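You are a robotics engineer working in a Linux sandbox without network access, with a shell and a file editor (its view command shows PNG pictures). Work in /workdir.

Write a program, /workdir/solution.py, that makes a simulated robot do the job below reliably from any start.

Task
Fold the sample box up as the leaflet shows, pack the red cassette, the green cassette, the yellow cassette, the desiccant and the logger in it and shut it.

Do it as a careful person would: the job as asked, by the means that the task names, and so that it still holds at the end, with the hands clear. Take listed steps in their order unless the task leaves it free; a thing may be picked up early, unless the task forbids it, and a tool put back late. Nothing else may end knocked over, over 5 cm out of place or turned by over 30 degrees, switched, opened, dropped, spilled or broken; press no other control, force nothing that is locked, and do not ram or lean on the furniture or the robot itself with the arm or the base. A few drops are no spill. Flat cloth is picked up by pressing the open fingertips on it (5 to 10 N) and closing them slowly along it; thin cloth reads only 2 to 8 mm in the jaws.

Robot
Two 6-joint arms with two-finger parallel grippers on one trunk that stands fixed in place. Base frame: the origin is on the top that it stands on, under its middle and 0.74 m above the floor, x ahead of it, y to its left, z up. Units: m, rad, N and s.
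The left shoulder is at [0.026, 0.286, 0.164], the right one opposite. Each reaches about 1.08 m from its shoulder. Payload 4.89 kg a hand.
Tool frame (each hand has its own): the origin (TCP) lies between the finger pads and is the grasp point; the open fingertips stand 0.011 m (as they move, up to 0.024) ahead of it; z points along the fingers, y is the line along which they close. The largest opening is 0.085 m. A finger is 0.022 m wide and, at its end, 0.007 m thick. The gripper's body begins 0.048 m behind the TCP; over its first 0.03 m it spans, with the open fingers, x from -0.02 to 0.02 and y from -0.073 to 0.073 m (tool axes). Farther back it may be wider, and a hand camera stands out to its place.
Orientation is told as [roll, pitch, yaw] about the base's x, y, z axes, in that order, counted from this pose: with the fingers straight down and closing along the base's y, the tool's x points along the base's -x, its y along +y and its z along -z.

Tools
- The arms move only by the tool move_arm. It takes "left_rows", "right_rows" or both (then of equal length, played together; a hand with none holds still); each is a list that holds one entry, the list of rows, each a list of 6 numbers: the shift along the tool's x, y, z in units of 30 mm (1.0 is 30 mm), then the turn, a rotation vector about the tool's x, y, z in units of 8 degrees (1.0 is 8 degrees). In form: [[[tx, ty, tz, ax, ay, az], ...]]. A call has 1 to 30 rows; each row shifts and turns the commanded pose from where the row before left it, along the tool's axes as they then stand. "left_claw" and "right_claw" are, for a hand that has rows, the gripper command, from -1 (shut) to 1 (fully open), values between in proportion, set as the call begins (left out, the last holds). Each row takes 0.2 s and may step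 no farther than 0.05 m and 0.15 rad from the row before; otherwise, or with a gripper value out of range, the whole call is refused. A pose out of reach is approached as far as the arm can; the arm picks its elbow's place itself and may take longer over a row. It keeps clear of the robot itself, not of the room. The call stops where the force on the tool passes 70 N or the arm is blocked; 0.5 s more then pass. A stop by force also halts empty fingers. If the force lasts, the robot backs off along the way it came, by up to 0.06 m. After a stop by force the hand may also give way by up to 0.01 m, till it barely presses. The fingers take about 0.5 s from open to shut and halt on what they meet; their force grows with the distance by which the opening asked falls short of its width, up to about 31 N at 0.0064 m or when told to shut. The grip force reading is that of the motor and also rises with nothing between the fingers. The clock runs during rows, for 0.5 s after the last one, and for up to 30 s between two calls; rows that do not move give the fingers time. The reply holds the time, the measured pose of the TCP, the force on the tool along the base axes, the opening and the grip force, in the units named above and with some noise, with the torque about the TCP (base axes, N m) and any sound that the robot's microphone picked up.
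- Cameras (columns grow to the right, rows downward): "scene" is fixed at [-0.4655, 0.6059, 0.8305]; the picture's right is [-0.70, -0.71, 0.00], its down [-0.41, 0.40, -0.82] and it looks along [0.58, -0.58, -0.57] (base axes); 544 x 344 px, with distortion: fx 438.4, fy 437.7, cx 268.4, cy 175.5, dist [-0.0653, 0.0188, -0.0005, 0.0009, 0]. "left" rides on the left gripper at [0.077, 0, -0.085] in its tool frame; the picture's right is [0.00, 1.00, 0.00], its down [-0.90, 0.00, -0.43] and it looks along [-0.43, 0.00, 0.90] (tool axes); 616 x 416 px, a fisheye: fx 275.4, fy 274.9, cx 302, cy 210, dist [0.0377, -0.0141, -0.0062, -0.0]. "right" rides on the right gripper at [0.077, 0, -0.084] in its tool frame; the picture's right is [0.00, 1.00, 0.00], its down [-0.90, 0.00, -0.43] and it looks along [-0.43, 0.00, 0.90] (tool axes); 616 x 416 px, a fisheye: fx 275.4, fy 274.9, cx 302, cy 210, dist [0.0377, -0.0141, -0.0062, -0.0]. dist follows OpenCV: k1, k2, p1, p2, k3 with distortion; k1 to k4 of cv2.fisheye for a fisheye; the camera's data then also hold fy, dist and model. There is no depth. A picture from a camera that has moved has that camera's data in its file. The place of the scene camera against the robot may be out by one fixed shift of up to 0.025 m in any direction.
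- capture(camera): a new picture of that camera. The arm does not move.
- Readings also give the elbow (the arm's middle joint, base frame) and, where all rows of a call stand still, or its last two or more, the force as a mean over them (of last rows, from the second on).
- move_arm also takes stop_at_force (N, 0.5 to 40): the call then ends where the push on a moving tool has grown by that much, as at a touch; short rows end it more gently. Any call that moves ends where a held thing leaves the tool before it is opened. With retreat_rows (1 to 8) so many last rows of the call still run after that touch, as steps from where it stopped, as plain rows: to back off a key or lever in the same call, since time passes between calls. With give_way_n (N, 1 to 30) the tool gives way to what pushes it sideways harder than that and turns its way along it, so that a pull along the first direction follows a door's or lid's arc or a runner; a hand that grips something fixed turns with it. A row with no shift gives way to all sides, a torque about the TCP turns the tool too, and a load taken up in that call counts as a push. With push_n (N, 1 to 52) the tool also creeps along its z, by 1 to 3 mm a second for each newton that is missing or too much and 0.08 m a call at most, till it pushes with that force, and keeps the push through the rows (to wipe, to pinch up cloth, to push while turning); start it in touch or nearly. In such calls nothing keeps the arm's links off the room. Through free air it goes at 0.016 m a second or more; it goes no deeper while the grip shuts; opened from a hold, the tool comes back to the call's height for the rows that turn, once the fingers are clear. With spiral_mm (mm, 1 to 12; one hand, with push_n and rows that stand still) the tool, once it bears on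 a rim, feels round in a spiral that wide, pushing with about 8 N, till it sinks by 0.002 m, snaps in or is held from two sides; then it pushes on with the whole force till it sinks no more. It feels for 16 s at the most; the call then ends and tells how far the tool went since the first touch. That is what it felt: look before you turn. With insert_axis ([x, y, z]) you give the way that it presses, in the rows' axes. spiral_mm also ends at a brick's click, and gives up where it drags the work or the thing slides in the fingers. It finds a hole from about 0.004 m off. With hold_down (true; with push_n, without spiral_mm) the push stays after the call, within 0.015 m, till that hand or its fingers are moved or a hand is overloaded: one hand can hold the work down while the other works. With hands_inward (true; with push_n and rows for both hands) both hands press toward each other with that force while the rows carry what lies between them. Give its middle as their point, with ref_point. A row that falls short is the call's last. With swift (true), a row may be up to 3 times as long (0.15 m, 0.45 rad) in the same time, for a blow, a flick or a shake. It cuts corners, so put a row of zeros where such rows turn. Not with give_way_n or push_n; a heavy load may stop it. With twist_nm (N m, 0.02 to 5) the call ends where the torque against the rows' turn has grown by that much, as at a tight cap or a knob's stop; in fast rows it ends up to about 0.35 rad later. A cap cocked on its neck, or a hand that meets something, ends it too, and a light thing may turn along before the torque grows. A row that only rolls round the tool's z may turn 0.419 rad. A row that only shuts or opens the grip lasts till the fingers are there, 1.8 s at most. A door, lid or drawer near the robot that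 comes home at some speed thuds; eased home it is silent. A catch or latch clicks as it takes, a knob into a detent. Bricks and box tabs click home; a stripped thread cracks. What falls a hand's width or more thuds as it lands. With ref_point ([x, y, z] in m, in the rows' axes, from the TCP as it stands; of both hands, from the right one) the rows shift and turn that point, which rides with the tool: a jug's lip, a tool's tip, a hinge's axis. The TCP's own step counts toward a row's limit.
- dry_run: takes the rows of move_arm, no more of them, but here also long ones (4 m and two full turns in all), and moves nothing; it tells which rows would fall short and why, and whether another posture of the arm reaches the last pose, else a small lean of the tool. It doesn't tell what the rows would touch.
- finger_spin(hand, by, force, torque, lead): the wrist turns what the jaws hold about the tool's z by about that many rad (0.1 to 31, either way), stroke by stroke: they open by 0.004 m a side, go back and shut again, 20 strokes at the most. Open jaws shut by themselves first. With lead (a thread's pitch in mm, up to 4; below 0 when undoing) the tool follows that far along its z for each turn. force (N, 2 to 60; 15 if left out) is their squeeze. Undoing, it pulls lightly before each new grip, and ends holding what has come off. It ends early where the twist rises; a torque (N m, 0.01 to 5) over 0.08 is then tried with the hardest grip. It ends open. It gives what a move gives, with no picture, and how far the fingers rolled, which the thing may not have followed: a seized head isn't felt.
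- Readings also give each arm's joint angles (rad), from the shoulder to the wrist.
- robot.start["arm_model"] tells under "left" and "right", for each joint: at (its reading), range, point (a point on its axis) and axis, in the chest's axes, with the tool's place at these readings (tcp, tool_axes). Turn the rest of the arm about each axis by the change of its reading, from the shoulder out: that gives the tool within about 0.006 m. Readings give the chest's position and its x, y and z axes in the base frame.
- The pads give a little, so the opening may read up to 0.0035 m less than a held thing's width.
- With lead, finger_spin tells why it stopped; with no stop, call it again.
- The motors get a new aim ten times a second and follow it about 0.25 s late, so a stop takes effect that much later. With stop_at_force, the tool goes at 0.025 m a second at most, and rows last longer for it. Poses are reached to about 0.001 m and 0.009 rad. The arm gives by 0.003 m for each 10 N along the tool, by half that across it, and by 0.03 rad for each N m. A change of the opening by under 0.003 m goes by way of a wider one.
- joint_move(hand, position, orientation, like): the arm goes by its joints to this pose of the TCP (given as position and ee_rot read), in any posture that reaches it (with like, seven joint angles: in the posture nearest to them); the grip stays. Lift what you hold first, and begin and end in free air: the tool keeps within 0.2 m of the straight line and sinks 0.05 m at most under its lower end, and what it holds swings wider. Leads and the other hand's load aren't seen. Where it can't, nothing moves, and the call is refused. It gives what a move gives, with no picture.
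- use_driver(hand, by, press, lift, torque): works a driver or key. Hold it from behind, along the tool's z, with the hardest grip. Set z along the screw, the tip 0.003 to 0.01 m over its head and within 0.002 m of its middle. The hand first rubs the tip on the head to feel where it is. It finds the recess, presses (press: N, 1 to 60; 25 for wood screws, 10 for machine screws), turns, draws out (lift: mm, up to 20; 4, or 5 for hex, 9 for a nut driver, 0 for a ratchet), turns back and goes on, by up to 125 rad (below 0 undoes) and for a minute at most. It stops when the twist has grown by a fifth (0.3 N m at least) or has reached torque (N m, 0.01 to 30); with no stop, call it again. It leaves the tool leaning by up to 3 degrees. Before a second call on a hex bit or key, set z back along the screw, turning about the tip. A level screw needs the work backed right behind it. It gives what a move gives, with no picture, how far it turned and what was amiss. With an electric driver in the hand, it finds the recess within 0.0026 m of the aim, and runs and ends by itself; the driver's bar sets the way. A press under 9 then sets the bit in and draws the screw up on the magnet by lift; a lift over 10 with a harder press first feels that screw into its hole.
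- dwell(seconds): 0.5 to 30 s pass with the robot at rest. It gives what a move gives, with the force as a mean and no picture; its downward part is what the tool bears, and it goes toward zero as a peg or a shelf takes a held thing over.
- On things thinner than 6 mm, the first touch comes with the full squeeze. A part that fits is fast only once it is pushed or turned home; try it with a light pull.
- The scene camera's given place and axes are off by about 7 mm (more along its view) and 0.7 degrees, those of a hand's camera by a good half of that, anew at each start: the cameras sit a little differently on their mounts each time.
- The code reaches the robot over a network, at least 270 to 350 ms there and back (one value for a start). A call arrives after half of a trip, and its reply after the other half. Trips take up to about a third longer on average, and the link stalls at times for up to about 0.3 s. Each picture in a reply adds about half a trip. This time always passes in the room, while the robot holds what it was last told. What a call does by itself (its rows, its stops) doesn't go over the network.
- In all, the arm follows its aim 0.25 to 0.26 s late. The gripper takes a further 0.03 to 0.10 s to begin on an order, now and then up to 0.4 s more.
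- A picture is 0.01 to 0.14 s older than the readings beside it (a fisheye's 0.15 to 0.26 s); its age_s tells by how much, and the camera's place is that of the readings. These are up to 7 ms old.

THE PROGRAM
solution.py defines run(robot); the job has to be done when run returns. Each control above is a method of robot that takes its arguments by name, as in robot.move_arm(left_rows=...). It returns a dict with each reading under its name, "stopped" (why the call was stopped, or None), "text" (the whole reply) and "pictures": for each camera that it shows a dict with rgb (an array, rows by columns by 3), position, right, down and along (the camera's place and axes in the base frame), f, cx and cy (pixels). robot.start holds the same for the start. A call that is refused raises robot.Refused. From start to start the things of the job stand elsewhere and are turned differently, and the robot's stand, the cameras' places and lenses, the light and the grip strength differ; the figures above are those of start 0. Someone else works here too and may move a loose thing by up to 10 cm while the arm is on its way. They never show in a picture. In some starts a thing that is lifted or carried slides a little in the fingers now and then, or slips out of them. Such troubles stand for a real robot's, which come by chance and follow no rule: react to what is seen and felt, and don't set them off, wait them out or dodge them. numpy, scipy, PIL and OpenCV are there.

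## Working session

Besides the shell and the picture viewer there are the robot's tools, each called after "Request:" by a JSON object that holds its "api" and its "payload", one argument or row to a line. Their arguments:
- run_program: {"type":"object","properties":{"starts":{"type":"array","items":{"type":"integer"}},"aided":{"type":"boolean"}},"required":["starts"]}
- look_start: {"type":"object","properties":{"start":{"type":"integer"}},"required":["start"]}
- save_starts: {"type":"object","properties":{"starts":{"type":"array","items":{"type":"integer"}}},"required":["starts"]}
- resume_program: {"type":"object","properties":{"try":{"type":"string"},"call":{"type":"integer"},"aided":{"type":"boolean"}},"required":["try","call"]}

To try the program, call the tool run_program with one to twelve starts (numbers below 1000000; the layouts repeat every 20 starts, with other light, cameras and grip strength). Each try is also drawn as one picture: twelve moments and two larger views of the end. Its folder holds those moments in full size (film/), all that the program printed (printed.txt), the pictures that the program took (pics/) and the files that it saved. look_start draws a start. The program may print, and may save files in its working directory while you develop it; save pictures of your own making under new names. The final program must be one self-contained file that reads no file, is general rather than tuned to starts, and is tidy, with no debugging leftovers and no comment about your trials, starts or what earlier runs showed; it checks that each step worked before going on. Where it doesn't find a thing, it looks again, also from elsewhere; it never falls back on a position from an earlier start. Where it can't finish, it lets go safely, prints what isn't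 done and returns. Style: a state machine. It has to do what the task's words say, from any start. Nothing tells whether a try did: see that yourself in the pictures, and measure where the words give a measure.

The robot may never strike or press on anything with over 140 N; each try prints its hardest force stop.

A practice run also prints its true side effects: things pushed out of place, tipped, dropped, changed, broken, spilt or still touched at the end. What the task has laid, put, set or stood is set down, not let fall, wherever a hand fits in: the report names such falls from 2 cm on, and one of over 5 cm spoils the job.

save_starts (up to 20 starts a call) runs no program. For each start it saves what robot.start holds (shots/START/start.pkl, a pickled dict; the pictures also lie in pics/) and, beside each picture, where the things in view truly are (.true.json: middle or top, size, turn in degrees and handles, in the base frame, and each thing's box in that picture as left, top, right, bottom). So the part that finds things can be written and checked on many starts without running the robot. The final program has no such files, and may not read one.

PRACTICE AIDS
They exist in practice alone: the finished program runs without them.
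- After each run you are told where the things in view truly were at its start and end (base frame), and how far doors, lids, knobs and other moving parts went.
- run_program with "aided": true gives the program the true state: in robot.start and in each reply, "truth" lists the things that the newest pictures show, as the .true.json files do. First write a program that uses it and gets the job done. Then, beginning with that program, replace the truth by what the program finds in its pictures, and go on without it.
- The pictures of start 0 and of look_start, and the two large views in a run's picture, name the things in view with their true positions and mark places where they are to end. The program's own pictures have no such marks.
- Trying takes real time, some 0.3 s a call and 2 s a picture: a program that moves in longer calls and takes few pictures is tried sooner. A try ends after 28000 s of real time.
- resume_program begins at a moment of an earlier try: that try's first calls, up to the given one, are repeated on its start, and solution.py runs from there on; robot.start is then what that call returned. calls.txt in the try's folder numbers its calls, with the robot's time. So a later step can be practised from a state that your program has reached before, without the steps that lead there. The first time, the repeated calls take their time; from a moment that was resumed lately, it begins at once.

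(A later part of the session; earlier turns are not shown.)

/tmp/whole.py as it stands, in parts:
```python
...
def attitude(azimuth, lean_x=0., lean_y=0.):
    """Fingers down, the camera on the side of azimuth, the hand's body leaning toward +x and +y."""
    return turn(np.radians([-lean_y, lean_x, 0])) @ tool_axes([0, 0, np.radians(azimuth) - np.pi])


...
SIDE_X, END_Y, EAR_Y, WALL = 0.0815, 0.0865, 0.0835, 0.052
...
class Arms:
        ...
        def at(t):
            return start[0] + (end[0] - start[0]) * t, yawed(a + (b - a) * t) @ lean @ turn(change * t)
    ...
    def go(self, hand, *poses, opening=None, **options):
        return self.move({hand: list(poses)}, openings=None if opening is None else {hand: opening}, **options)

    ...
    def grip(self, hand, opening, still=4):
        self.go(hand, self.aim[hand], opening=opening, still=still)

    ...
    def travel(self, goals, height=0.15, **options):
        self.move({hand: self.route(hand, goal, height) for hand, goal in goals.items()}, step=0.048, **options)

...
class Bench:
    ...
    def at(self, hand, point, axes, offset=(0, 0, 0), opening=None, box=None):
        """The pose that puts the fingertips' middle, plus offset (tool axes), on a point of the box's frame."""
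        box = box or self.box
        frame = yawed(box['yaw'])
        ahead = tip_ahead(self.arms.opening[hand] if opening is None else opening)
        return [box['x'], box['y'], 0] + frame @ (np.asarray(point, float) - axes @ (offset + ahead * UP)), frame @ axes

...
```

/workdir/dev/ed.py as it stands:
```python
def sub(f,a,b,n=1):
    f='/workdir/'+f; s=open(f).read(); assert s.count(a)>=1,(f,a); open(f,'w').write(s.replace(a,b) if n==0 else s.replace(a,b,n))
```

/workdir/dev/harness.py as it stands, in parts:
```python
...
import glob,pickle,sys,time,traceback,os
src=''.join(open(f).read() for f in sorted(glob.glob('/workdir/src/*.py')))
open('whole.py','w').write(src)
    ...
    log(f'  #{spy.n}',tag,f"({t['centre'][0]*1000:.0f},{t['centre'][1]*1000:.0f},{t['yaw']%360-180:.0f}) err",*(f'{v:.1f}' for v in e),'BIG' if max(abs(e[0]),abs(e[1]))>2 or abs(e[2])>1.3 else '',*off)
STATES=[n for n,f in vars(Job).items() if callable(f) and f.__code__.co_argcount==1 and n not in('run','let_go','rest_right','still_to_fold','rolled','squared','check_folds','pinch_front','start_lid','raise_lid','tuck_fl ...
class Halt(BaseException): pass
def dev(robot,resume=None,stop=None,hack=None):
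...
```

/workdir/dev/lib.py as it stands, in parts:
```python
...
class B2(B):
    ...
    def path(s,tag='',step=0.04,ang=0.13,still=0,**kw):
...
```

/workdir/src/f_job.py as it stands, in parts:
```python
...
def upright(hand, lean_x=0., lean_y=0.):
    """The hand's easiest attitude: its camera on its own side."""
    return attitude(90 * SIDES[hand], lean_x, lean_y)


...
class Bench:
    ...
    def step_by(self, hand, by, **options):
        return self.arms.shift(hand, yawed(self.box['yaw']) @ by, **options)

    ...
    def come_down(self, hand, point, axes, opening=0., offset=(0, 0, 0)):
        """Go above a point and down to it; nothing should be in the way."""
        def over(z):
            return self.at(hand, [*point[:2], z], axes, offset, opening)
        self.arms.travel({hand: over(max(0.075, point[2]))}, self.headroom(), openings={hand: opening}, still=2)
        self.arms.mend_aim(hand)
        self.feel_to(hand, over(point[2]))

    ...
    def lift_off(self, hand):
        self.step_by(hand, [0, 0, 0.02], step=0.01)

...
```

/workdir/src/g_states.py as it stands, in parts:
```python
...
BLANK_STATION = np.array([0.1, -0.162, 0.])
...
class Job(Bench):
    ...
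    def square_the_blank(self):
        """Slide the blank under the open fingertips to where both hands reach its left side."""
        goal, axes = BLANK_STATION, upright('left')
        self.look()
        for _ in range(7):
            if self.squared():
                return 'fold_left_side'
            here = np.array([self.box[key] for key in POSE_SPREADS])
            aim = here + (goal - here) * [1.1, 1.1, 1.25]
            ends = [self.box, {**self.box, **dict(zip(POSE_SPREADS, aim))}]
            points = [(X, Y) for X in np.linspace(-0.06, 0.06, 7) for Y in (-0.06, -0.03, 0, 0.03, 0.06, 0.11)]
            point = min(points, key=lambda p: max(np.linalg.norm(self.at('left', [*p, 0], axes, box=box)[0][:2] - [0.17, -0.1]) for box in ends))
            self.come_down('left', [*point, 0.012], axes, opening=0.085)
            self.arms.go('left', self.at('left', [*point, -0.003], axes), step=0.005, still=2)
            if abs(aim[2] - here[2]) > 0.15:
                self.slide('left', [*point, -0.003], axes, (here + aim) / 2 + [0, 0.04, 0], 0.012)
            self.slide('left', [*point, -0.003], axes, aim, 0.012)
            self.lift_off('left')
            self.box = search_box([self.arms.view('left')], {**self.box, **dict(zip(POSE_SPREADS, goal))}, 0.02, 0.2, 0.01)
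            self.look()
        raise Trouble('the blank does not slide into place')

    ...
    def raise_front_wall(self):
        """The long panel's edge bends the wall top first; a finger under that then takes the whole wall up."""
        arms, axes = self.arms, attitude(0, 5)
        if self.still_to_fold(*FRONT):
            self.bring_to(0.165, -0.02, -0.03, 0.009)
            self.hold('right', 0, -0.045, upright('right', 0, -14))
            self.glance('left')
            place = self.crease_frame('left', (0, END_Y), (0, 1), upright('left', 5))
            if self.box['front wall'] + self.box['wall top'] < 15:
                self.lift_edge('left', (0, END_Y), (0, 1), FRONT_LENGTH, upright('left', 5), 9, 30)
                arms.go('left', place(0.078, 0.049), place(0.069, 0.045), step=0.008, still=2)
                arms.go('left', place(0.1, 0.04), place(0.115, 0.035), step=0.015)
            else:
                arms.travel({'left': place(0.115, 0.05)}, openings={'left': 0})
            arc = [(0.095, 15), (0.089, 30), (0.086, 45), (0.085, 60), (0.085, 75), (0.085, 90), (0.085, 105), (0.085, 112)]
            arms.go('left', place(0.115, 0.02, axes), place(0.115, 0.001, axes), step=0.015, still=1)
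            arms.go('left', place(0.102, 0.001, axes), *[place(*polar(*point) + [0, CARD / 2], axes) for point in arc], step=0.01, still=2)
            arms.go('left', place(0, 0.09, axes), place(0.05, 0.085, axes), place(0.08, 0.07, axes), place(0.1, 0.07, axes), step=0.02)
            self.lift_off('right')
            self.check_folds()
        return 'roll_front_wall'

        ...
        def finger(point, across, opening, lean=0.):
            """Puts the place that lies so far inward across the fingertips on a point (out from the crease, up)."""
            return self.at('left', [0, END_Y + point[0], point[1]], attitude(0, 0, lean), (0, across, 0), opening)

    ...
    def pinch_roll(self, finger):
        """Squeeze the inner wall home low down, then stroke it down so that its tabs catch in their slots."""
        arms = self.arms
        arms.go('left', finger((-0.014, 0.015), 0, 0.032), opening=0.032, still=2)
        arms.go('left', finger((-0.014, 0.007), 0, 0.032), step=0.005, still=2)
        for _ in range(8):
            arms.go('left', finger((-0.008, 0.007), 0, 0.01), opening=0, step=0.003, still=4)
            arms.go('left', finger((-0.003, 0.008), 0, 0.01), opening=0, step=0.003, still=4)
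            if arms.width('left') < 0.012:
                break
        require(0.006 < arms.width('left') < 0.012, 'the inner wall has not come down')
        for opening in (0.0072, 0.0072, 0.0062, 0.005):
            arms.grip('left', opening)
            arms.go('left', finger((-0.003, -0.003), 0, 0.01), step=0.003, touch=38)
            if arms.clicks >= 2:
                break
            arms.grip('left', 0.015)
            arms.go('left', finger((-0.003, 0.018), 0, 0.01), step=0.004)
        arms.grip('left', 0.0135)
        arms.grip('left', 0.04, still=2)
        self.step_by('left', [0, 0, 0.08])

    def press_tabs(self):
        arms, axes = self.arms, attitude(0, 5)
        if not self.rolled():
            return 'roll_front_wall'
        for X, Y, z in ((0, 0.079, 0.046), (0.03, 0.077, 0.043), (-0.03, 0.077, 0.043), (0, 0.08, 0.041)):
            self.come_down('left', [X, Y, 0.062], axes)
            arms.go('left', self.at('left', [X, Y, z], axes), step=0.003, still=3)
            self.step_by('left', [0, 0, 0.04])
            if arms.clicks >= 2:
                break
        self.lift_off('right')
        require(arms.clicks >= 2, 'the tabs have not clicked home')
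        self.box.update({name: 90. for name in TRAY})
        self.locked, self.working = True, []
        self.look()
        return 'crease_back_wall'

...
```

```bash
cd /workdir; cp -r src src_074; python - <<'E'
exec(open('/workdir/dev/ed.py').read())
G='src/g_states.py'
s=open('/workdir/'+G).read()
a=s.index("        for opening in (0.0072, 0.0072, 0.0062, 0.005):"); b=s.index("    def press_tabs(self):")
s=s[:a]+'''        for opening in (0.0072, 0.0072, 0.0062):
            arms.grip('left', opening)
            arms.go('left', finger((-0.003, -0.003), 0, 0.01), step=0.003, touch=38)
            arms.grip('left', 0.014)
            if arms.clicks >= 2:
                break
            arms.go('left', finger((-0.003, 0.018), 0, 0.01), step=0.004)
        else:
            self.press_held_wall()
        arms.grip('left', 0.04, still=2)
        self.step_by('left', [0, 0, 0.08])

    def press_held_wall(self):
        """A stiff wall top keeps the tabs off their slots: the right hand presses it flat while the left holds the wall."""
        arms, axes = self.arms, upright('right')
        arms.go('left', self.at('left', [0.045, EAR_Y, 0.018], attitude(0, 25), opening=0.01), step=0.008)
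        self.lift_off('right')
        for _ in range(4):
            arms.grip('left', 0.0085)
            self.come_down('right', [-0.025, 0.081, 0.066], axes)
            arms.go('right', self.at('right', [-0.025, 0.078, 0.038], axes), step=0.003, still=4)
            arms.grip('left', 0.013)
            self.step_by('right', [0, 0, 0.035], step=0.008)
            if arms.clicks >= 2:
                break
        arms.travel({'right': self.at('right', [0, -EAR_Y, 0.09], axes)})

'''+s[b:]
open('/workdir/'+G,'w').write(s)
sub('dev/harness.py',"'pinch_front',","'pinch_front','press_held_wall',")
E
grep -n "pinch_front" dev/mock.py | cut -c1-200
cat > solution.py <<'E'
import sys; sys.path.insert(0,'/workdir/dev')
def run(robot):
    import harness
    def hack(job):
        job.TRIES=1
    harness.dev(robot,resume='/workdir/dev/st64r.pkl',stop='crease_back_wall',hack=hack)
E
```

```text
(no output)
```

Request:
{"api": "resume_program", "payload": {
  "try": "074_start64",
  "call": 316,
  "aided": true
}}

```text
start 64: the program ran to its end; ended at 882 s after 50 calls; force stops 0; side effects: none; picture: runs/077_start64/film.png
truly, at the start (base frame, m): sample box middle [0.066, -0.204, 0.002], turned 135.0 degrees; red cassette middle [0.115, 0.13, 0.016], turned -46.0 degrees; sample box inside top [0.065, -0.206, 0.003], turned 135.0 degrees; green cassette middle [0.396, 0.325, 0.016], turned -2.0 degrees; yellow cassette middle [0.235, 0.053, 0.016], turned 36.0 degrees; desiccant middle [0.243, -0.073, 0.015], turned 76.0 degrees; logger middle [0.203, 0.183, 0.01], turned 169.0 degrees; leaflet middle [0.405, -0.261, 0.133], turned -83.0 degrees; salt pot middle [0.359, 0.165, 0.03], turned -79.0 degrees; spare beaker middle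 [0.418, 0.045, 0.048], turned -93.0 degrees; weighing dish middle [0.479, 0.325, 0.012], turned -95.0 degrees; sample box left front ear middle [0.221, -0.199, 0.002], turned to -0.0 degrees (shut 90.0, open 0.0); sample box inner wall middle [0.184, -0.085, 0.002], turned to -0.0 degrees (shut 90.0, open 0.0); sample box wall top middle [0.165, -0.105, 0.002], turned to -0.0 degrees (shut 90.0, open 0.0); sample box front wall middle [0.145, -0.125, 0.002], turned to -0.0 degrees (shut 90.0, open 0.0); sample box left side middle [0.142, -0.279, 0.002], turned to -0.0 degrees (shut 90.0, open 0.0)
truly, at the end (base frame, m): sample box middle [0.205, -0.018, 0.002], turned 177.0 degrees; red cassette middle [0.35, 0.4, 0.016], turned -44.0 degrees; sample box inside top [0.205, -0.02, 0.003], turned 177.0 degrees; green cassette middle [0.396, 0.325, 0.016], turned -2.0 degrees; yellow cassette middle [0.44, 0.232, 0.016], turned 35.0 degrees; desiccant middle [0.461, 0.15, 0.015], turned 46.0 degrees; logger middle [0.318, 0.291, 0.01], turned 75.0 degrees; sample box wall top middle [0.209, 0.065, 0.052], turned to 89.0 degrees (shut 90.0, open 0.0); sample box front wall middle [0.209, 0.068, 0.027], turned to 89.4 degrees (shut 90.0, open 0.0); sample box inner wall middle [0.208, 0.061, 0.027], turned to 90.2 degrees (shut 90.0, open 0.0); leaflet middle [0.414, -0.26, 0.133], turned -84.0 degrees; sample box left side middle [0.286, -0.022, 0.027], turned to 89.2 degrees (shut 90.0, open 0.0); sample box left lid wing middle [0.291, -0.244, 0.002], turned to -0.1 degrees (shut 90.0, open 0.0); salt pot middle [0.359, 0.165, 0.03], turned -79.0 degrees; sample box left back ear middle [0.255, -0.105, 0.027], turned to 88.5 degrees (shut 90.0, open 0.0); spare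 beaker middle [0.418, 0.045, 0.048], turned -93.0 degrees
truly, parts that move: sample box left front ear turns from 90 (shut) to 0 (open) degrees: -0 at the start, -0 to 90.2 on the way, 89.6 at the end; sample box inner wall turns from 90 (shut) to 0 (open) degrees: -0 at the start, -0 to 136.9 on the way, 90.2 at the end; sample box wall top turns from 90 (shut) to 0 (open) degrees: -0 at the start, -0 to 90.4 on the way, 89 at the end; sample box front wall turns from 90 (shut) to 0 (open) degrees: -0 at the start, -0 to 90.7 on the way, 89.4 at the end; sample box left side turns from 90 (shut) to 0 (open) degrees: -0 at the start, -0 to 92 on the way, 89.2 at the end; sample box left lid wing turns from 90 (shut) to 0 (open) degrees: 0 at the start, -0.1 to 0 on the way, -0.1 at the end; sample box left back ear turns from 90 (shut) to 0 (open) degrees: 88.3 at the start, 87.5 to 91.5 on the way, 88.5 at the end; sample box right back ear turns from 90 (shut) to 0 (open) degrees: 88.2 at the start, 69.7 to 91.7 on the way, 70.1 at the end
```

```bash
cd /workdir; r=$(ls -d runs/*_start64 | tail -1); sed -n '14,$p' $r/moves.txt | cut -c1-200 | sed 's/roll_front_wall//'
```

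```text
#14 .pinch_roll l -1.9 72.2 12.9 F 0 2 -1 o32.9  | B(171,-17,1) FW=89 IW=126 LBE=88 LFE=90 RBE=88 RFE=90 RS=91 WT=18
#15 .pinch_roll l -2.0 71.1 5.6 F 0 4 2 o33.5  | B(171,-17,1) FW=89 IW=126 LBE=88 LFE=90 RBE=88 RFE=90 RS=91 WT=17
#16 .pinch_roll l -1.2 80.7 4.2 F -1 4 0 o14.5  | B(171,-20,1) FW=91 IW=129 LBE=92 LFE=90 RBE=92 RFE=90 RS=91 WT=43
#17 .pinch_roll l -1.5 82.9 5.3 F 0 -4 0 o9.1  | B(171,-18,1,t1) FW=91 IW=122 LBE=91 LFE=90 RBE=91 RFE=90 RS=92 WT=57
#18 .pinch_roll l -1.6 82.8 5.1 F 0 -1 0 o9.6  | B(171,-18,1,t1) FW=90 IW=121 LBE=90 LFE=90 RBE=91 RFE=90 RS=92 WT=58
#19 .pinch_roll l -1.3 83.0 2.2 F -3 7 24 o9.6  | B(171,-18,1) FW=90 IW=120 LBE=90 LFE=90 RBE=90 RFE=90 RS=92 WT=59
#20 .pinch_roll l -1.3 82.6 2.6 F 1 -2 1 o14.5  | B(171,-18,1) FW=91 IW=123 LBE=90 LFE=90 RBE=90 RFE=90 RS=92 WT=51
#21 .pinch_roll l -1.2 81.6 16.2 F 1 -3 0 o14.5  | B(171,-17,1,t2) BW=2 FW=90 IW=123 LBE=89 LFE=90 RBE=90 RFE=90 RS=92 WT=49
#22 .pinch_roll l -1.2 82.8 15.6 F 1 3 1 o10.6  | B(171,-17,1,t2) BW=2 FW=91 IW=122 LBE=89 LFE=90 RBE=90 RFE=90 RS=92 WT=55
#23 .pinch_roll l -0.9 83.1 2.2 F -2 9 24 o10.0  | B(171,-18,1) FW=90 IW=120 LBE=89 LFE=90 RBE=90 RFE=90 RS=92 WT=58
#24 .pinch_roll l -0.9 82.9 2.7 F 0 -2 1 o14.6  | B(171,-18,1) FW=90 IW=120 LBE=89 LFE=90 RBE=90 RFE=90 RS=92 WT=55
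#25 .pinch_roll l -0.9 81.4 15.2 F 0 -2 0 o14.6  | B(171,-18,1,t1) BW=1 FW=90 IW=122 LBE=90 LFE=90 RBE=90 RFE=90 RS=92 WT=50
#26 .pinch_roll l -0.8 82.5 15.8 F -1 2 0 o9.7  | B(171,-17,1,t1) BW=1 FW=91 IW=122 LBE=89 LFE=90 RBE=90 RFE=90 RS=92 WT=56
#27 .pinch_roll l -0.4 83.3 2.3 F -1 8 24 o9.7  | B(171,-18,1) FW=90 IW=120 LBE=89 LFE=90 RBE=90 RFE=90 RS=92 WT=59
#28 .pinch_roll l -0.4 82.9 2.6 F 0 -2 2 o13.9  | B(171,-18,1) FW=90 IW=120 LBE=89 LFE=90 RBE=90 RFE=90 RS=92 WT=56
#29 .pinch_roll l -1.6 81.8 15.0 F 0 -2 -2 o13.9  | B(171,-18,1,t1) BW=1 FW=90 IW=122 LBE=89 LFE=90 RBE=90 RFE=90 RS=92 WT=51
#30 pinch_roll.press_held_wall l 2.5 81.2 16.5 F -2 0 0 o16.8  | B(193,-13,-12) FW=90 IW=123 LBE=91 LFE=90 LS=92 RBE=71 RFE=90 WT=52
#31 press_held_wall.lift_off r -17.1 -88.8 51.3 F 0 0 1 o85.3  | B(199,-16,-7) FW=90 IW=122 LBE=89 LFE=90 LS=92 RBE=70 RFE=90 WT=53
#32 pinch_roll.press_held_wall l 3.9 83.6 15.9 F -2 1 0 o10.2  | B(204,-18,-3) FW=91 IW=122 LBE=88 LFE=90 RBE=70 RFE=90 RS=92 WT=57
#33 press_held_wall.come_down r -64.6 77.8 74.1 F 0 0 0 o0.0  | B(205,-18,-3) FW=90 IW=121 LBE=88 LFE=90 LS=92 RFE=90 RS=92 WT=58
#34 come_down.feel_to r -67.3 77.5 66.0 F 0 1 1 o0.0  | B(205,-18,-3) FW=90 IW=121 LBE=88 LFE=90 LS=92 RFE=90 RS=92 WT=58
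#35 pinch_roll.press_held_wall r -65.6 75.3 52.1 F -6 -4 38 o0.0 heard: click, click | B(205,-17,-3,t1) FW=90 IW=92 LBE=88 LFE=90 LS=89 RFE=90 RS=89 WT=88
#36 pinch_roll.press_held_wall l 3.9 82.5 16.3 F 1 1 1 o12.9  | B(205,-17,-3,t1) FW=90 IW=90 LBE=88 LFE=90 LS=89 RFE=90 RS=89 WT=90
#37 pinch_roll.press_held_wall r -66.8 73.9 72.0 F 0 0 0 o0.0  | B(205,-18,-3) FW=89 IW=90 LBE=88 LFE=90 LS=89 RFE=90 RS=89 WT=89
#38 pinch_roll.press_held_wall r -31.2 -87.1 89.6 F -1 1 0 o0.0  | B(205,-18,-3) FW=89 IW=90 LBE=88 LFE=90 LS=89 RBE=70 RFE=90 WT=89
#39 .pinch_roll l 4.6 83.6 17.8 F 0 1 2 o39.8  | B(205,-18,-3) FW=89 IW=90 LBE=88 LFE=90 LS=89 RBE=70 RFE=90 WT=89
#40 .pinch_roll l 2.4 82.5 97.2 F 0 -1 0 o39.8  | B(205,-18,-3) FW=89 IW=90 LBE=88 LFE=90 RBE=70 RFE=90 RS=89 WT=89
== press_tabs
#41 press_tabs.come_down l -42.6 76.9 74.5 F 0 0 -1 o0.0  | B(205,-18,-3) FW=89 IW=90 LBE=88 LFE=90 RBE=70 RFE=90 RS=89 WT=89
#42 come_down.feel_to l -41.4 77.1 61.5 F 0 0 0 o0.0  | B(205,-18,-3) FW=89 IW=90 LBE=88 LFE=90 RBE=70 RFE=90 RS=89 WT=89
#43 press_tabs l -40.6 75.2 51.8 F -7 1 21 o0.0  | B(205,-18,-3) FW=90 IW=90 LBE=88 LFE=90 RBE=70 RFE=90 RS=89 WT=90
#44 press_tabs l -41.0 75.6 84.8 F 0 0 0 o0.0  | B(205,-18,-3) FW=89 IW=90 LBE=88 LFE=90 RBE=70 RFE=90 RS=89 WT=89
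#45 press_tabs.lift_off r -32.3 -86.3 109.5 F 0 0 0 o0.0  | B(205,-18,-3) FW=89 IW=90 LBE=88 LFE=90 RBE=70 RFE=90 RS=89 WT=89
#46 look.stand_back l 56.7 98.8 163.3 F 0 -1 -1 o0.0  | B(205,-18,-3) FW=89 IW=90 LBE=88 LFE=90 LS=89 RBE=70 RS=89 WT=89
#47 look.stand_back r 69.3 -193.8 175.3 F 0 1 0 o0.0  | B(205,-18,-3) FW=89 IW=90 LFE=90 LS=89 RFE=90 WT=89
#48 look.stand_back l 58.9 101.4 176.0 F 0 0 0 o85.0  | B(205,-18,-3) FW=89 IW=90 LFE=90 LS=89 RFE=90 WT=89
#48 look.stand_back r 71.7 -195.2 189.0 F 0 1 0 o84.8  | B(205,-18,-3) FW=89 IW=90 LFE=90 LS=89 RFE=90 WT=89
```

```bash
cd /workdir; python - <<'E'
exec(open('/workdir/dev/ed.py').read())
G='src/g_states.py'
sub(G,"arms.go('left', self.at('left', [0.045, EAR_Y, 0.018], attitude(0, 25), opening=0.01), step=0.008)","arms.go('left', self.at('left', [0, EAR_Y, 0.018], attitude(0, 30), opening=0.01))")
sub(G,"[-0.025, 0.081, 0.066]","[-0.063, 0.081, 0.066]")
sub(G,"[-0.025, 0.078, 0.038]","[-0.063, 0.078, 0.038]")
E
```

```text
(no output)
```

Request:
{"api": "resume_program", "payload": {
  "try": "074_start64",
  "call": 316,
  "aided": true
}}

```text
start 64: the program ran to its end; ended at 885 s after 51 calls; force stops 0; side effects: none; picture: runs/078_start64/film.png
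truly, at the start (base frame, m): sample box middle [0.066, -0.204, 0.002], turned 135.0 degrees; red cassette middle [0.115, 0.13, 0.016], turned -46.0 degrees; sample box inside top [0.065, -0.206, 0.003], turned 135.0 degrees; green cassette middle [0.396, 0.325, 0.016], turned -2.0 degrees; yellow cassette middle [0.235, 0.053, 0.016], turned 36.0 degrees; desiccant middle [0.243, -0.073, 0.015], turned 76.0 degrees; logger middle [0.203, 0.183, 0.01], turned 169.0 degrees; leaflet middle [0.405, -0.261, 0.133], turned -83.0 degrees; salt pot middle [0.359, 0.165, 0.03], turned -79.0 degrees; spare beaker middle [0.418, 0.045, 0.048], turned -93.0 degrees; weighing dish middle [0.479, 0.325, 0.012], turned -95.0 degrees; sample box left front ear middle [0.221, -0.199, 0.002], turned to -0.0 degrees (shut 90.0, open 0.0); sample box inner wall middle [0.184, -0.085, 0.002], turned to -0.0 degrees (shut 90.0, open 0.0); sample box wall top middle [0.165, -0.105, 0.002], turned to -0.0 degrees (shut 90.0, open 0.0); sample box front wall middle [0.145, -0.125, 0.002], turned to -0.0 degrees (shut 90.0, open 0.0); sample box left side middle [0.142, -0.279, 0.002], turned to -0.0 degrees (shut 90.0, open 0.0)
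truly, at the end (base frame, m): sample box middle [0.171, -0.018, 0.002], turned -180.0 degrees; red cassette middle [0.35, 0.4, 0.016], turned -44.0 degrees; sample box inside top [0.171, -0.02, 0.003], turned -180.0 degrees; green cassette middle [0.396, 0.325, 0.016], turned -2.0 degrees; yellow cassette middle [0.44, 0.232, 0.016], turned 35.0 degrees; desiccant middle [0.461, 0.15, 0.015], turned 46.0 degrees; logger middle [0.318, 0.291, 0.01], turned 75.0 degrees; sample box wall top middle [0.17, 0.065, 0.052], turned to 86.5 degrees (shut 90.0, open 0.0); leaflet middle [0.406, -0.26, 0.133], turned -83.0 degrees; sample box left side middle [0.253, -0.018, 0.027], turned to 89.1 degrees (shut 90.0, open 0.0); sample box front wall middle [0.17, 0.069, 0.027], turned to 89.4 degrees (shut 90.0, open 0.0); sample box inner wall middle [0.17, 0.062, 0.027], turned to 92.6 degrees (shut 90.0, open 0.0); sample box left lid wing middle [0.269, -0.239, 0.002], turned to 0.0 degrees (shut 90.0, open 0.0); salt pot middle [0.359, 0.165, 0.03], turned -79.0 degrees; spare beaker middle [0.418, 0.045, 0.048], turned -93.0 degrees; sample box left back ear middle [0.225, -0.102, 0.027], turned to 87.2 degrees (shut 90.0, open 0.0)
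truly, parts that move: sample box left front ear turns from 90 (shut) to 0 (open) degrees: -0 at the start, -0 to 90.1 on the way, 89.6 at the end; sample box inner wall turns from 90 (shut) to 0 (open) degrees: -0 at the start, -0 to 137.2 on the way, 92.6 at the end; sample box wall top turns from 90 (shut) to 0 (open) degrees: -0 at the start, -0 to 87.7 on the way, 86.5 at the end; sample box front wall turns from 90 (shut) to 0 (open) degrees: -0 at the start, -0 to 90.6 on the way, 89.4 at the end; sample box left side turns from 90 (shut) to 0 (open) degrees: -0 at the start, -0 to 92 on the way, 89.1 at the end; sample box left lid wing turns from 90 (shut) to 0 (open) degrees: 0 at the start, 0 to 0 on the way, 0 at the end; sample box left back ear turns from 90 (shut) to 0 (open) degrees: 88.3 at the start, 87.2 to 95.9 on the way, 87.2 at the end; sample box right back ear turns from 90 (shut) to 0 (open) degrees: 88.2 at the start, 87.2 to 96.6 on the way, 87.2 at the end
```

```bash
cd /workdir; r=$(ls -d runs/*_start64 | tail -1); sed -n '28,48p' $r/moves.txt | cut -c1-200 | sed 's/roll_front_wall//'
```

```text
#28 .pinch_roll l -2.5 83.7 2.7 F -1 5 17 o9.4  | B(171,-18,1) FW=90 IW=120 LBE=90 LFE=90 RBE=91 RFE=90 RS=91 WT=60
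#29 .pinch_roll l -2.6 83.3 2.8 F 0 -1 0 o14.8  | B(171,-18,1) FW=90 IW=120 LBE=90 LFE=90 RBE=91 RFE=90 RS=91 WT=56
#30 .pinch_roll l -2.2 80.5 18.6 F 0 -2 0 o14.8  | B(171,-15,1,t3) BW=4 FW=90 IW=122 LBE=90 LFE=90 RBE=90 RFE=90 RS=91 WT=51
#31 pinch_roll.press_held_wall l -3.1 80.4 18.7 F 0 0 1 o14.8  | B(171,-15,1,t1) BW=2 FW=90 IW=122 LBE=88 LFE=90 LS=91 RBE=88 RFE=90 WT=49
#32 press_held_wall.lift_off r 0.1 -86.0 54.0 F 0 1 0 o85.2  | B(171,-15,1,t1) BW=1 FW=90 IW=122 LBE=87 LFE=90 LS=90 RBE=87 RFE=90 WT=49
#33 pinch_roll.press_held_wall l -3.0 82.5 17.0 F -1 -1 -1 o10.3  | B(171,-17,1) FW=90 IW=121 LBE=87 LFE=90 LS=90 RBE=87 RFE=90 WT=57
#34 press_held_wall.come_down r -65.0 81.3 76.6 F -1 -1 0 o0.0  | B(171,-18,1) FW=90 IW=120 LBE=87 LFE=90 LS=90 RBE=87 RFE=90 RS=90 WT=58
#35 come_down.feel_to r -64.9 81.2 66.6 F 1 -1 0 o0.0  | B(171,-18,1,t1) FW=90 IW=120 LBE=87 LFE=90 LS=90 RBE=87 RFE=90 RS=90 WT=58
#36 pinch_roll.press_held_wall r -64.5 79.4 52.9 F 1 -5 31 o0.0 heard: click, click | B(171,-18,0,t1) FW=90 IW=97 LBE=87 LFE=90 LS=89 RBE=87 RFE=90 RS=89 WT=83
#37 pinch_roll.press_held_wall l -4.4 83.8 17.1 F 1 1 0 o13.3  | B(171,-18,0,t1) FW=90 IW=93 LBE=87 LFE=90 LS=89 RBE=87 RFE=90 RS=89 WT=88
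#38 pinch_roll.press_held_wall r -64.9 77.9 74.6 F 0 0 0 o0.0  | B(170,-18,0) FW=89 IW=93 LBE=87 LFE=90 LS=89 RBE=87 RFE=90 RS=89 WT=87
#39 pinch_roll.press_held_wall r -0.3 -85.3 93.8 F -1 0 0 o0.0  | B(170,-18,0) FW=89 IW=93 LBE=87 LFE=90 LS=89 RBE=87 RFE=90 WT=87
#40 .pinch_roll l -2.6 83.6 18.7 F 0 0 0 o40.4  | B(170,-18,0) FW=89 IW=93 LBE=87 LFE=90 LS=89 RBE=87 RFE=90 WT=87
#41 .pinch_roll l -3.1 84.0 97.4 F 0 0 -1 o40.4  | B(170,-18,0) FW=89 IW=93 LBE=87 LFE=90 LS=89 RBE=87 RFE=90 WT=87
== press_tabs
#42 press_tabs.come_down l -3.5 81.1 73.1 F 0 0 0 o0.1  | B(170,-18,0) FW=89 IW=93 LBE=87 LFE=90 RBE=87 RFE=90 RS=89 WT=87
#43 come_down.feel_to l -2.4 78.1 62.2 F 0 0 0 o0.1  | B(170,-18,0) FW=89 IW=93 LBE=87 LFE=90 LS=89 RBE=87 RFE=90 WT=87
#44 press_tabs l -3.7 76.2 51.9 F 0 -1 16 o0.1  | B(171,-18,0) FW=90 IW=93 LBE=87 LFE=90 RBE=87 RFE=90 RS=89 WT=87
#45 press_tabs l -3.7 76.4 85.7 F 0 0 0 o0.1  | B(171,-18,0) FW=89 IW=93 LBE=87 LFE=90 RBE=87 RFE=90 RS=89 WT=86
#46 press_tabs.lift_off r -1.6 -84.8 112.1 F 0 0 0 o0.0  | B(171,-18,0) FW=89 IW=93 LBE=87 LFE=90 RBE=87 RFE=90 RS=89 WT=86
#47 look.stand_back l 94.6 94.6 166.9 F 0 0 0 o0.1  | B(171,-18,0) FW=89 LBE=87 LFE=90 LS=89 RBE=87 RS=89 WT=86
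```

```bash
cd /workdir; grep -n "square_the_blank" runs/071_start30/moves.txt | cut -c1-330 | head -12; grep -B3 -A3 "out of reach" runs/071_start30/log.txt | cut -c1-300; python - <<'E'
import glob,cv2,numpy as np
ims=[]
for r in sorted(glob.glob('/workdir/runs/074_*')):
    if '64' in r[-2:]: continue
    fs=sorted(glob.glob(r+'/pics/*_left.png'))
    # the check_packing views precede the look of the shut state
    ims.append((r[-2:],fs))
out=[]
for n,fs in ims:
    im=cv2.imread(fs[-5])[40:340,130:490].copy(); cv2.putText(im,n+' '+fs[-5].split('/')[-1],(5,20),0,0.6,(0,0,255),2); out.append(im)
while len(out)%5: out.append(out[0]*0)
cv2.imwrite('/workdir/v/a.png',np.vstack([np.hstack(out[i:i+5]) for i in range(0,len(out),5)]))
E
```

```text
60:== square_the_blank
65:#85 square_the_blank.come_down l 22.4 110.4 74.7 F -1 1 -1 o85.1  | B(200,-250,-3) 
67:#87 square_the_blank l 22.8 109.5 2.4 F -1 4 12 o85.7  | B(200,-250,-3) 
68:#88 square_the_blank.slide l -1.0 124.6 1.7 F 3 -3 12 o86.3 left hand out of reach, approached as far as the arm can: row 16 (row 16: the arm would meet the robot's body; short by 0.008 m and 0.0 rad) | B(131,-173,6) 
75:== square_the_blank
80:#101 square_the_blank.come_down l 59.6 59.1 76.2 F 0 0 1 o85.2  | B(130,-172,6) 
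82:#103 square_the_blank l 59.0 61.4 2.4 F -3 3 12 o85.4  | B(130,-172,6) 
83:#104 square_the_blank.slide l 52.6 64.1 1.8 F 3 1 11 o86.4  | B(111,-170,4) 
84:#105 square_the_blank.lift_off l 51.7 63.8 17.1 F 1 -1 0 o85.3  | B(111,-169,4) 
  #77 set_down desiccant [0.35 0.22] True ('err', [-1.0, 0.0], 'z', 0.015, 'tilt', 0)
== square_the_blank #79 t=165 
  #84 read_box (200,-250,-3) err 1.2 -0.7 0.0 
  #88 square_the_blank.slide left hand out of reach, approached as far as the arm can: row 16 (row 16: the arm would meet the robot's body; short by 0.008 m and 0.0 rad)
!! TROUBLE square_the_blank #88 a pose is out of reach
  #95 read_box (130,-172,6) err -0.1 -0.3 0.3 
== square_the_blank #95 t=198 
  #100 read_box (130,-172,6) err 0.1 -0.4 0.4 
```

View /workdir/v/a.png

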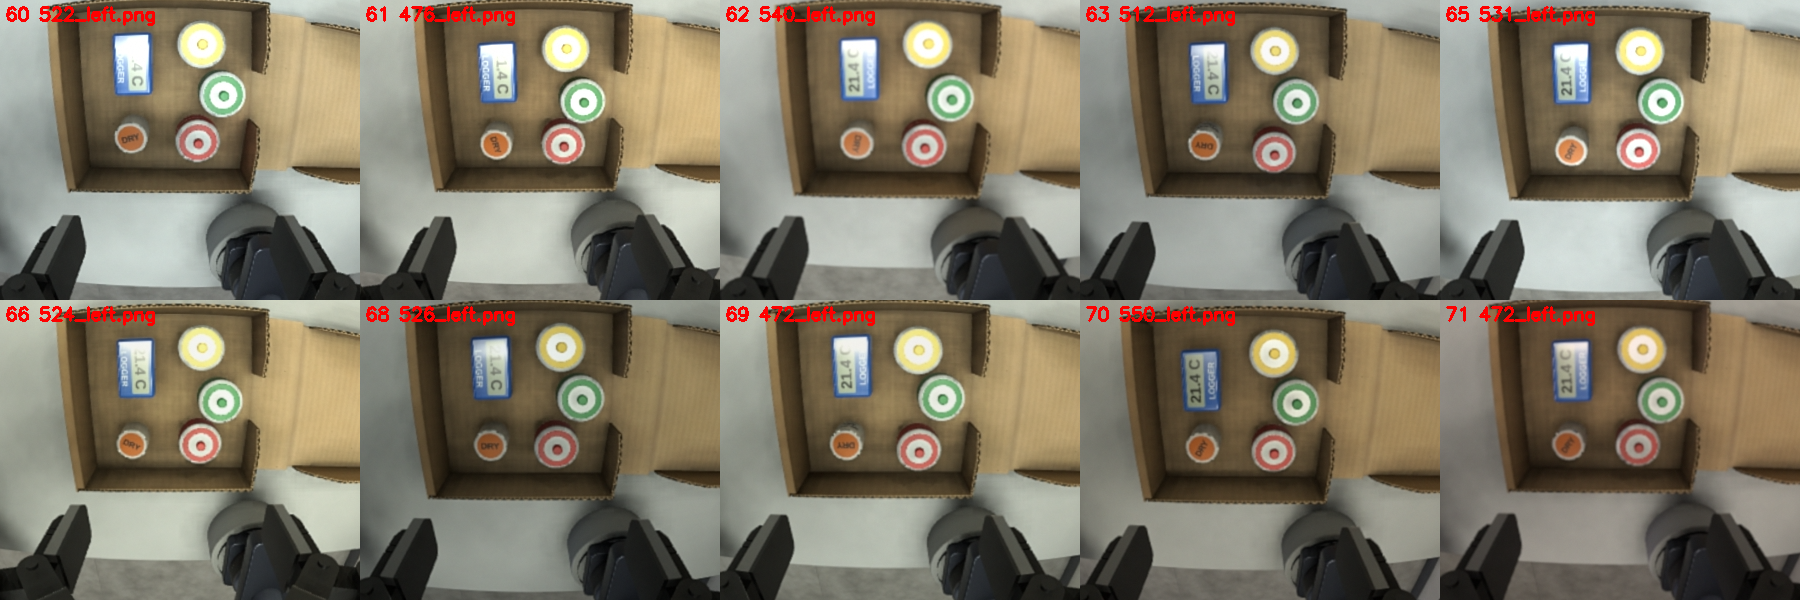

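```bash
cd /workdir; python - <<'E'
exec(open('/workdir/dev/ed.py').read())
G='src/g_states.py'
sub(G,'''            point = min(points, key=lambda p: max(np.linalg.norm(self.at('left', [*p, 0], axes, box=box)[0][:2] - [0.17, -0.1]) for box in ends))
''','''            point = min(points, key=lambda p: max(awkwardness(self.at('left', [*p, 0], axes, box=box)[0]) for box in ends))
''')
sub(G,'''        goal, axes = BLANK_STATION, upright('left')
''','''        def awkwardness(position):
            return np.linalg.norm(position[:2] - [0.17, -0.1]) + 2 * max(0.125 - position[0], 0) * (position[1] > -0.08)

        goal, axes = BLANK_STATION, upright('left')
''')
E
grep -n "exclu\|not in\|start_lid" dev/mock.py | cut -c1-220; python dev/mock.py 2>&1 | tail -2 | cut -c1-100; cat src/*.py > solution.py; cp solution.py sol_079.py
```

```text
51:for n in [n for n,f in vars(Job).items() if callable(f) and f.__code__.co_argcount==1 and n not in('run','still_to_fold','rolled','squared','rest_right','survey')]:
clear_the_way 0 0; square_the_blank 14 30; fold_left_side 31 65; check_folds 44 108; fold_right_side
419 1013.8000000000002
```

Request:
{"api": "run_program", "payload": {
  "starts": [72,73,74,75,76,77,78,79,87,84,90,81]
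}}

```text
start 72: the program ran to its end; ended at 1195 s after 487 calls; force stops 0; side effects: none; picture: runs/079_start72/film.png
truly, at the start (base frame, m): sample box middle [0.093, -0.239, 0.002], turned 166.0 degrees; red cassette middle [0.38, 0.258, 0.016], turned 163.0 degrees; sample box inside top [0.093, -0.241, 0.003], turned 166.0 degrees; green cassette middle [0.509, 0.063, 0.016], turned 14.0 degrees; yellow cassette middle [0.325, -0.023, 0.016], turned -95.0 degrees; desiccant middle [0.545, -0.055, 0.015], turned -33.0 degrees; logger middle [0.345, 0.158, 0.01], turned -144.0 degrees; weighing dish middle [0.529, 0.225, 0.012], turned -95.0 degrees; leaflet middle [0.382, -0.36, 0.133], turned -94.0 degrees; salt pot middle [0.409, 0.065, 0.03], turned -79.0 degrees; spare beaker middle [0.468, -0.055, 0.048], turned -93.0 degrees; sample box left front ear middle [0.223, -0.155, 0.002], turned to -0.0 degrees (shut 90.0, open 0.0); sample box left side middle [0.197, -0.264, 0.002], turned to 0.0 degrees (shut 90.0, open 0.0); sample box left back ear middle [0.17, -0.372, 0.002], turned to 0.0 degrees (shut 90.0, open 0.0)
truly, at the end (base frame, m): sample box wall top middle [0.174, 0.184, 0.052], turned to 86.9 degrees (shut 90.0, open 0.0); sample box lid middle [0.173, 0.093, 0.051], turned to 92.8 degrees (shut 90.0, open 0.0); sample box lid flap middle [0.174, 0.175, 0.03], turned to 86.9 degrees (shut 90.0, open 0.0); sample box left lid wing middle [0.249, 0.096, 0.032], turned to 92.8 degrees (shut 90.0, open 0.0); sample box inner wall middle [0.174, 0.18, 0.027], turned to 92.3 degrees (shut 90.0, open 0.0); sample box front wall middle [0.174, 0.187, 0.027], turned to 89.4 degrees (shut 90.0, open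 0.0); sample box left side middle [0.255, 0.1, 0.027], turned to 89.9 degrees (shut 90.0, open 0.0); sample box back wall middle [0.173, 0.012, 0.027], turned to 87.5 degrees (shut 90.0, open 0.0); spare beaker middle [0.468, -0.055, 0.048], turned -93.0 degrees; salt pot middle [0.409, 0.065, 0.03], turned -79.0 degrees; sample box right side middle [0.092, 0.1, 0.027], turned to 90.5 degrees (shut 90.0, open 0.0); leaflet middle [0.384, -0.36, 0.133], turned -93.0 degrees; weighing dish middle [0.529, 0.225, 0.012], turned -95.0 degrees
truly, parts that move: sample box left front ear turns from 90 (shut) to 0 (open) degrees: -0 at the start, -0.1 to 163.4 on the way, 89.6 at the end; sample box left side turns from 90 (shut) to 0 (open) degrees: 0 at the start, 0 to 129.4 on the way, 89.9 at the end; sample box left back ear turns from 90 (shut) to 0 (open) degrees: 0 at the start, 0 to 161.9 on the way, 89.4 at the end; sample box wall top turns from 90 (shut) to 0 (open) degrees: -0 at the start, -0.6 to 97.8 on the way, 86.9 at the end; sample box inner wall turns from 90 (shut) to 0 (open) degrees: 0 at the start, -0.2 to 109.4 on the way, 92.3 at the end; sample box front wall turns from 90 (shut) to 0 (open) degrees: -0 at the start, -0 to 90.5 on the way, 89.4 at the end; sample box right front ear turns from 90 (shut) to 0 (open) degrees: -0 at the start, -0 to 163.4 on the way, 89.6 at the end; sample box right side turns from 90 (shut) to 0 (open) degrees: 0 at the start, 0 to 125.8 on the way, 90.5 at the end
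The box is folded, packed and shut.

start 73: the program ran to its end; ended at 1158 s after 496 calls; force stops 0; side effects: none; picture: runs/079_start73/film.png
truly, at the start (base frame, m): sample box middle [0.191, -0.213, 0.002], turned 174.0 degrees; red cassette middle [0.397, 0.075, 0.016], turned 12.0 degrees; sample box inside top [0.191, -0.215, 0.003], turned 174.0 degrees; green cassette middle [0.227, 0.189, 0.016], turned 30.0 degrees; yellow cassette middle [0.383, 0.243, 0.016], turned -166.0 degrees; desiccant middle [0.606, 0.063, 0.015], turned 25.0 degrees; logger middle [0.358, 0.156, 0.01], turned -140.0 degrees; leaflet middle [0.464, -0.27, 0.133], turned -107.0 degrees; salt pot middle [0.459, 0.165, 0.03], turned -79.0 degrees; spare beaker middle [0.518, 0.045, 0.048], turned -93.0 degrees; weighing dish middle [0.579, 0.325, 0.012], turned -95.0 degrees; sample box left side middle [0.297, -0.225, 0.002], turned to 0.0 degrees (shut 90.0, open 0.0); sample box left back ear middle [0.284, -0.336, 0.002], turned to 0.0 degrees (shut 90.0, open 0.0)
truly, at the end (base frame, m): sample box middle [0.174, 0.101, 0.002], turned -180.0 degrees; sample box inside top [0.174, 0.099, 0.003], turned -180.0 degrees; sample box wall top middle [0.174, 0.185, 0.052], turned to 88.2 degrees (shut 90.0, open 0.0); sample box lid middle [0.174, 0.094, 0.05], turned to 93.3 degrees (shut 90.0, open 0.0); sample box lid flap middle [0.174, 0.176, 0.029], turned to 86.4 degrees (shut 90.0, open 0.0); sample box left lid wing middle [0.251, 0.097, 0.031], turned to 90.6 degrees (shut 90.0, open 0.0); sample box front wall middle [0.174, 0.188, 0.027], turned to 89.4 degrees (shut 90.0, open 0.0); sample box inner wall middle [0.174, 0.181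, 0.027], turned to 90.9 degrees (shut 90.0, open 0.0); sample box left side middle [0.256, 0.101, 0.027], turned to 89.4 degrees (shut 90.0, open 0.0); sample box back wall middle [0.175, 0.013, 0.027], turned to 87.5 degrees (shut 90.0, open 0.0); leaflet middle [0.464, -0.27, 0.133], turned -107.0 degrees; salt pot middle [0.459, 0.165, 0.03], turned -79.0 degrees; sample box right side middle [0.093, 0.101, 0.027], turned to 89.4 degrees (shut 90.0, open 0.0); spare beaker middle [0.518, 0.045, 0.048], turned -93.0 degrees; weighing dish middle [0.579, 0.325, 0.012], turned -95.0 degrees
truly, parts that move: sample box left side turns from 90 (shut) to 0 (open) degrees: 0 at the start, 0 to 129.8 on the way, 89.4 at the end; sample box left back ear turns from 90 (shut) to 0 (open) degrees: 0 at the start, 0 to 162.5 on the way, 89.5 at the end; sample box left front ear turns from 90 (shut) to 0 (open) degrees: -0 at the start, -0 to 162.2 on the way, 89.6 at the end; sample box front wall turns from 90 (shut) to 0 (open) degrees: -0 at the start, -0 to 90.5 on the way, 89.4 at the end; sample box wall top turns from 90 (shut) to 0 (open) degrees: -0 at the start, -0 to 98.2 on the way, 88.2 at the end; sample box inner wall turns from 90 (shut) to 0 (open) degrees: 0 at the start, 0 to 109.2 on the way, 90.9 at the end; sample box right front ear turns from 90 (shut) to 0 (open) degrees: -0 at the start, -0 to 160.8 on the way, 89.6 at the end; sample box right side turns from 90 (shut) to 0 (open) degrees: 0 at the start, 0 to 128.8 on the way, 89.4 at the end
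The box is folded, packed and shut.

start 74: the program ran to its end; ended at 1135 s after 471 calls; force stops 0; side effects: none; picture: runs/079_start74/film.png
truly, at the start (base frame, m): sample box middle [0.154, -0.231, 0.002], turned 167.0 degrees; red cassette middle [0.355, 0.098, 0.016], turned 43.0 degrees; sample box inside top [0.154, -0.233, 0.003], turned 167.0 degrees; green cassette middle [0.491, -0.096, 0.016], turned -139.0 degrees; yellow cassette middle [0.412, 0.221, 0.016], turned 124.0 degrees; desiccant middle [0.361, -0.088, 0.015], turned -46.0 degrees; logger middle [0.247, 0.071, 0.01], turned -126.0 degrees; leaflet middle [0.458, -0.4, 0.133], turned -90.0 degrees; spare beaker middle [0.518, -0.005, 0.048], turned -93.0 degrees; salt pot middle [0.459, 0.115, 0.03], turned -79.0 degrees; weighing dish middle [0.579, 0.275, 0.012], turned -95.0 degrees
truly, at the end (base frame, m): sample box middle [0.176, 0.104, 0.002], turned -180.0 degrees; sample box wall top middle [0.176, 0.188, 0.052], turned to 90.5 degrees (shut 90.0, open 0.0); sample box lid middle [0.176, 0.097, 0.051], turned to 92.7 degrees (shut 90.0, open 0.0); sample box lid flap middle [0.176, 0.179, 0.03], turned to 87.0 degrees (shut 90.0, open 0.0); sample box left lid wing middle [0.253, 0.101, 0.032], turned to 90.7 degrees (shut 90.0, open 0.0); sample box front wall middle [0.176, 0.191, 0.027], turned to 89.4 degrees (shut 90.0, open 0.0); sample box inner wall middle [0.176, 0.184, 0.027], turned to 88.7 degrees (shut 90.0, open 0.0); sample box left side middle [0.258, 0.105, 0.027], turned to 89.3 degrees (shut 90.0, open 0.0); sample box back wall middle [0.177, 0.016, 0.027], turned to 87.5 degrees (shut 90.0, open 0.0); sample box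 right side middle [0.095, 0.103, 0.027], turned to 89.3 degrees (shut 90.0, open 0.0); salt pot middle [0.459, 0.115, 0.03], turned -79.0 degrees; spare beaker middle [0.518, -0.005, 0.048], turned -93.0 degrees; leaflet middle [0.458, -0.4, 0.133], turned -90.0 degrees; weighing dish middle [0.579, 0.275, 0.012], turned -95.0 degrees
truly, parts that move: sample box left front ear turns from 90 (shut) to 0 (open) degrees: -0 at the start, -0 to 162.2 on the way, 89.6 at the end; sample box front wall turns from 90 (shut) to 0 (open) degrees: -0 at the start, -0.1 to 90.5 on the way, 89.4 at the end; sample box wall top turns from 90 (shut) to 0 (open) degrees: -0 at the start, -0 to 98.3 on the way, 90.5 at the end; sample box inner wall turns from 90 (shut) to 0 (open) degrees: 0 at the start, 0 to 109.4 on the way, 88.7 at the end; sample box left side turns from 90 (shut) to 0 (open) degrees: 0 at the start, 0 to 130.3 on the way, 89.3 at the end; sample box left back ear turns from 90 (shut) to 0 (open) degrees: 0 at the start, 0 to 162.7 on the way, 89.4 at the end; sample box right side turns from 90 (shut) to 0 (open) degrees: 0 at the start, 0 to 128.5 on the way, 89.3 at the end; sample box back wall turns from 90 (shut) to 0 (open) degrees: -0 at the start, -0.5 to 90.5 on the way, 87.5 at the end
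The box is folded, packed and shut.

start 75: the program ran to its end; ended at 1217 s after 513 calls; force stops 0; side effects: none; picture: runs/079_start75/film.png
truly, at the start (base frame, m): sample box middle [0.165, -0.211, 0.002], turned 145.0 degrees; red cassette middle [0.573, 0.12, 0.016], turned 3.0 degrees; green cassette middle [0.35, 0.283, 0.016], turned -133.0 degrees; yellow cassette middle [0.349, 0.184, 0.016], turned -158.0 degrees; desiccant middle [0.243, 0.11, 0.015], turned -149.0 degrees; logger middle [0.16, 0.085, 0.01], turned 161.0 degrees; weighing dish middle [0.579, 0.275, 0.012], turned -95.0 degrees; spare beaker middle [0.518, -0.005, 0.048], turned -93.0 degrees; salt pot middle [0.459, 0.115, 0.03], turned -79.0 degrees; leaflet middle [0.508, -0.349, 0.133], turned -89.0 degrees; sample box left front ear middle [0.316, -0.179, 0.002], turned to -0.0 degrees (shut 90.0, open 0.0); sample box inner wall middle [0.261, -0.073, 0.002], turned to -0.0 degrees (shut 90.0, open 0.0); sample box wall top middle [0.245, -0.096, 0.002], turned to -0.0 degrees (shut 90.0, open 0.0)
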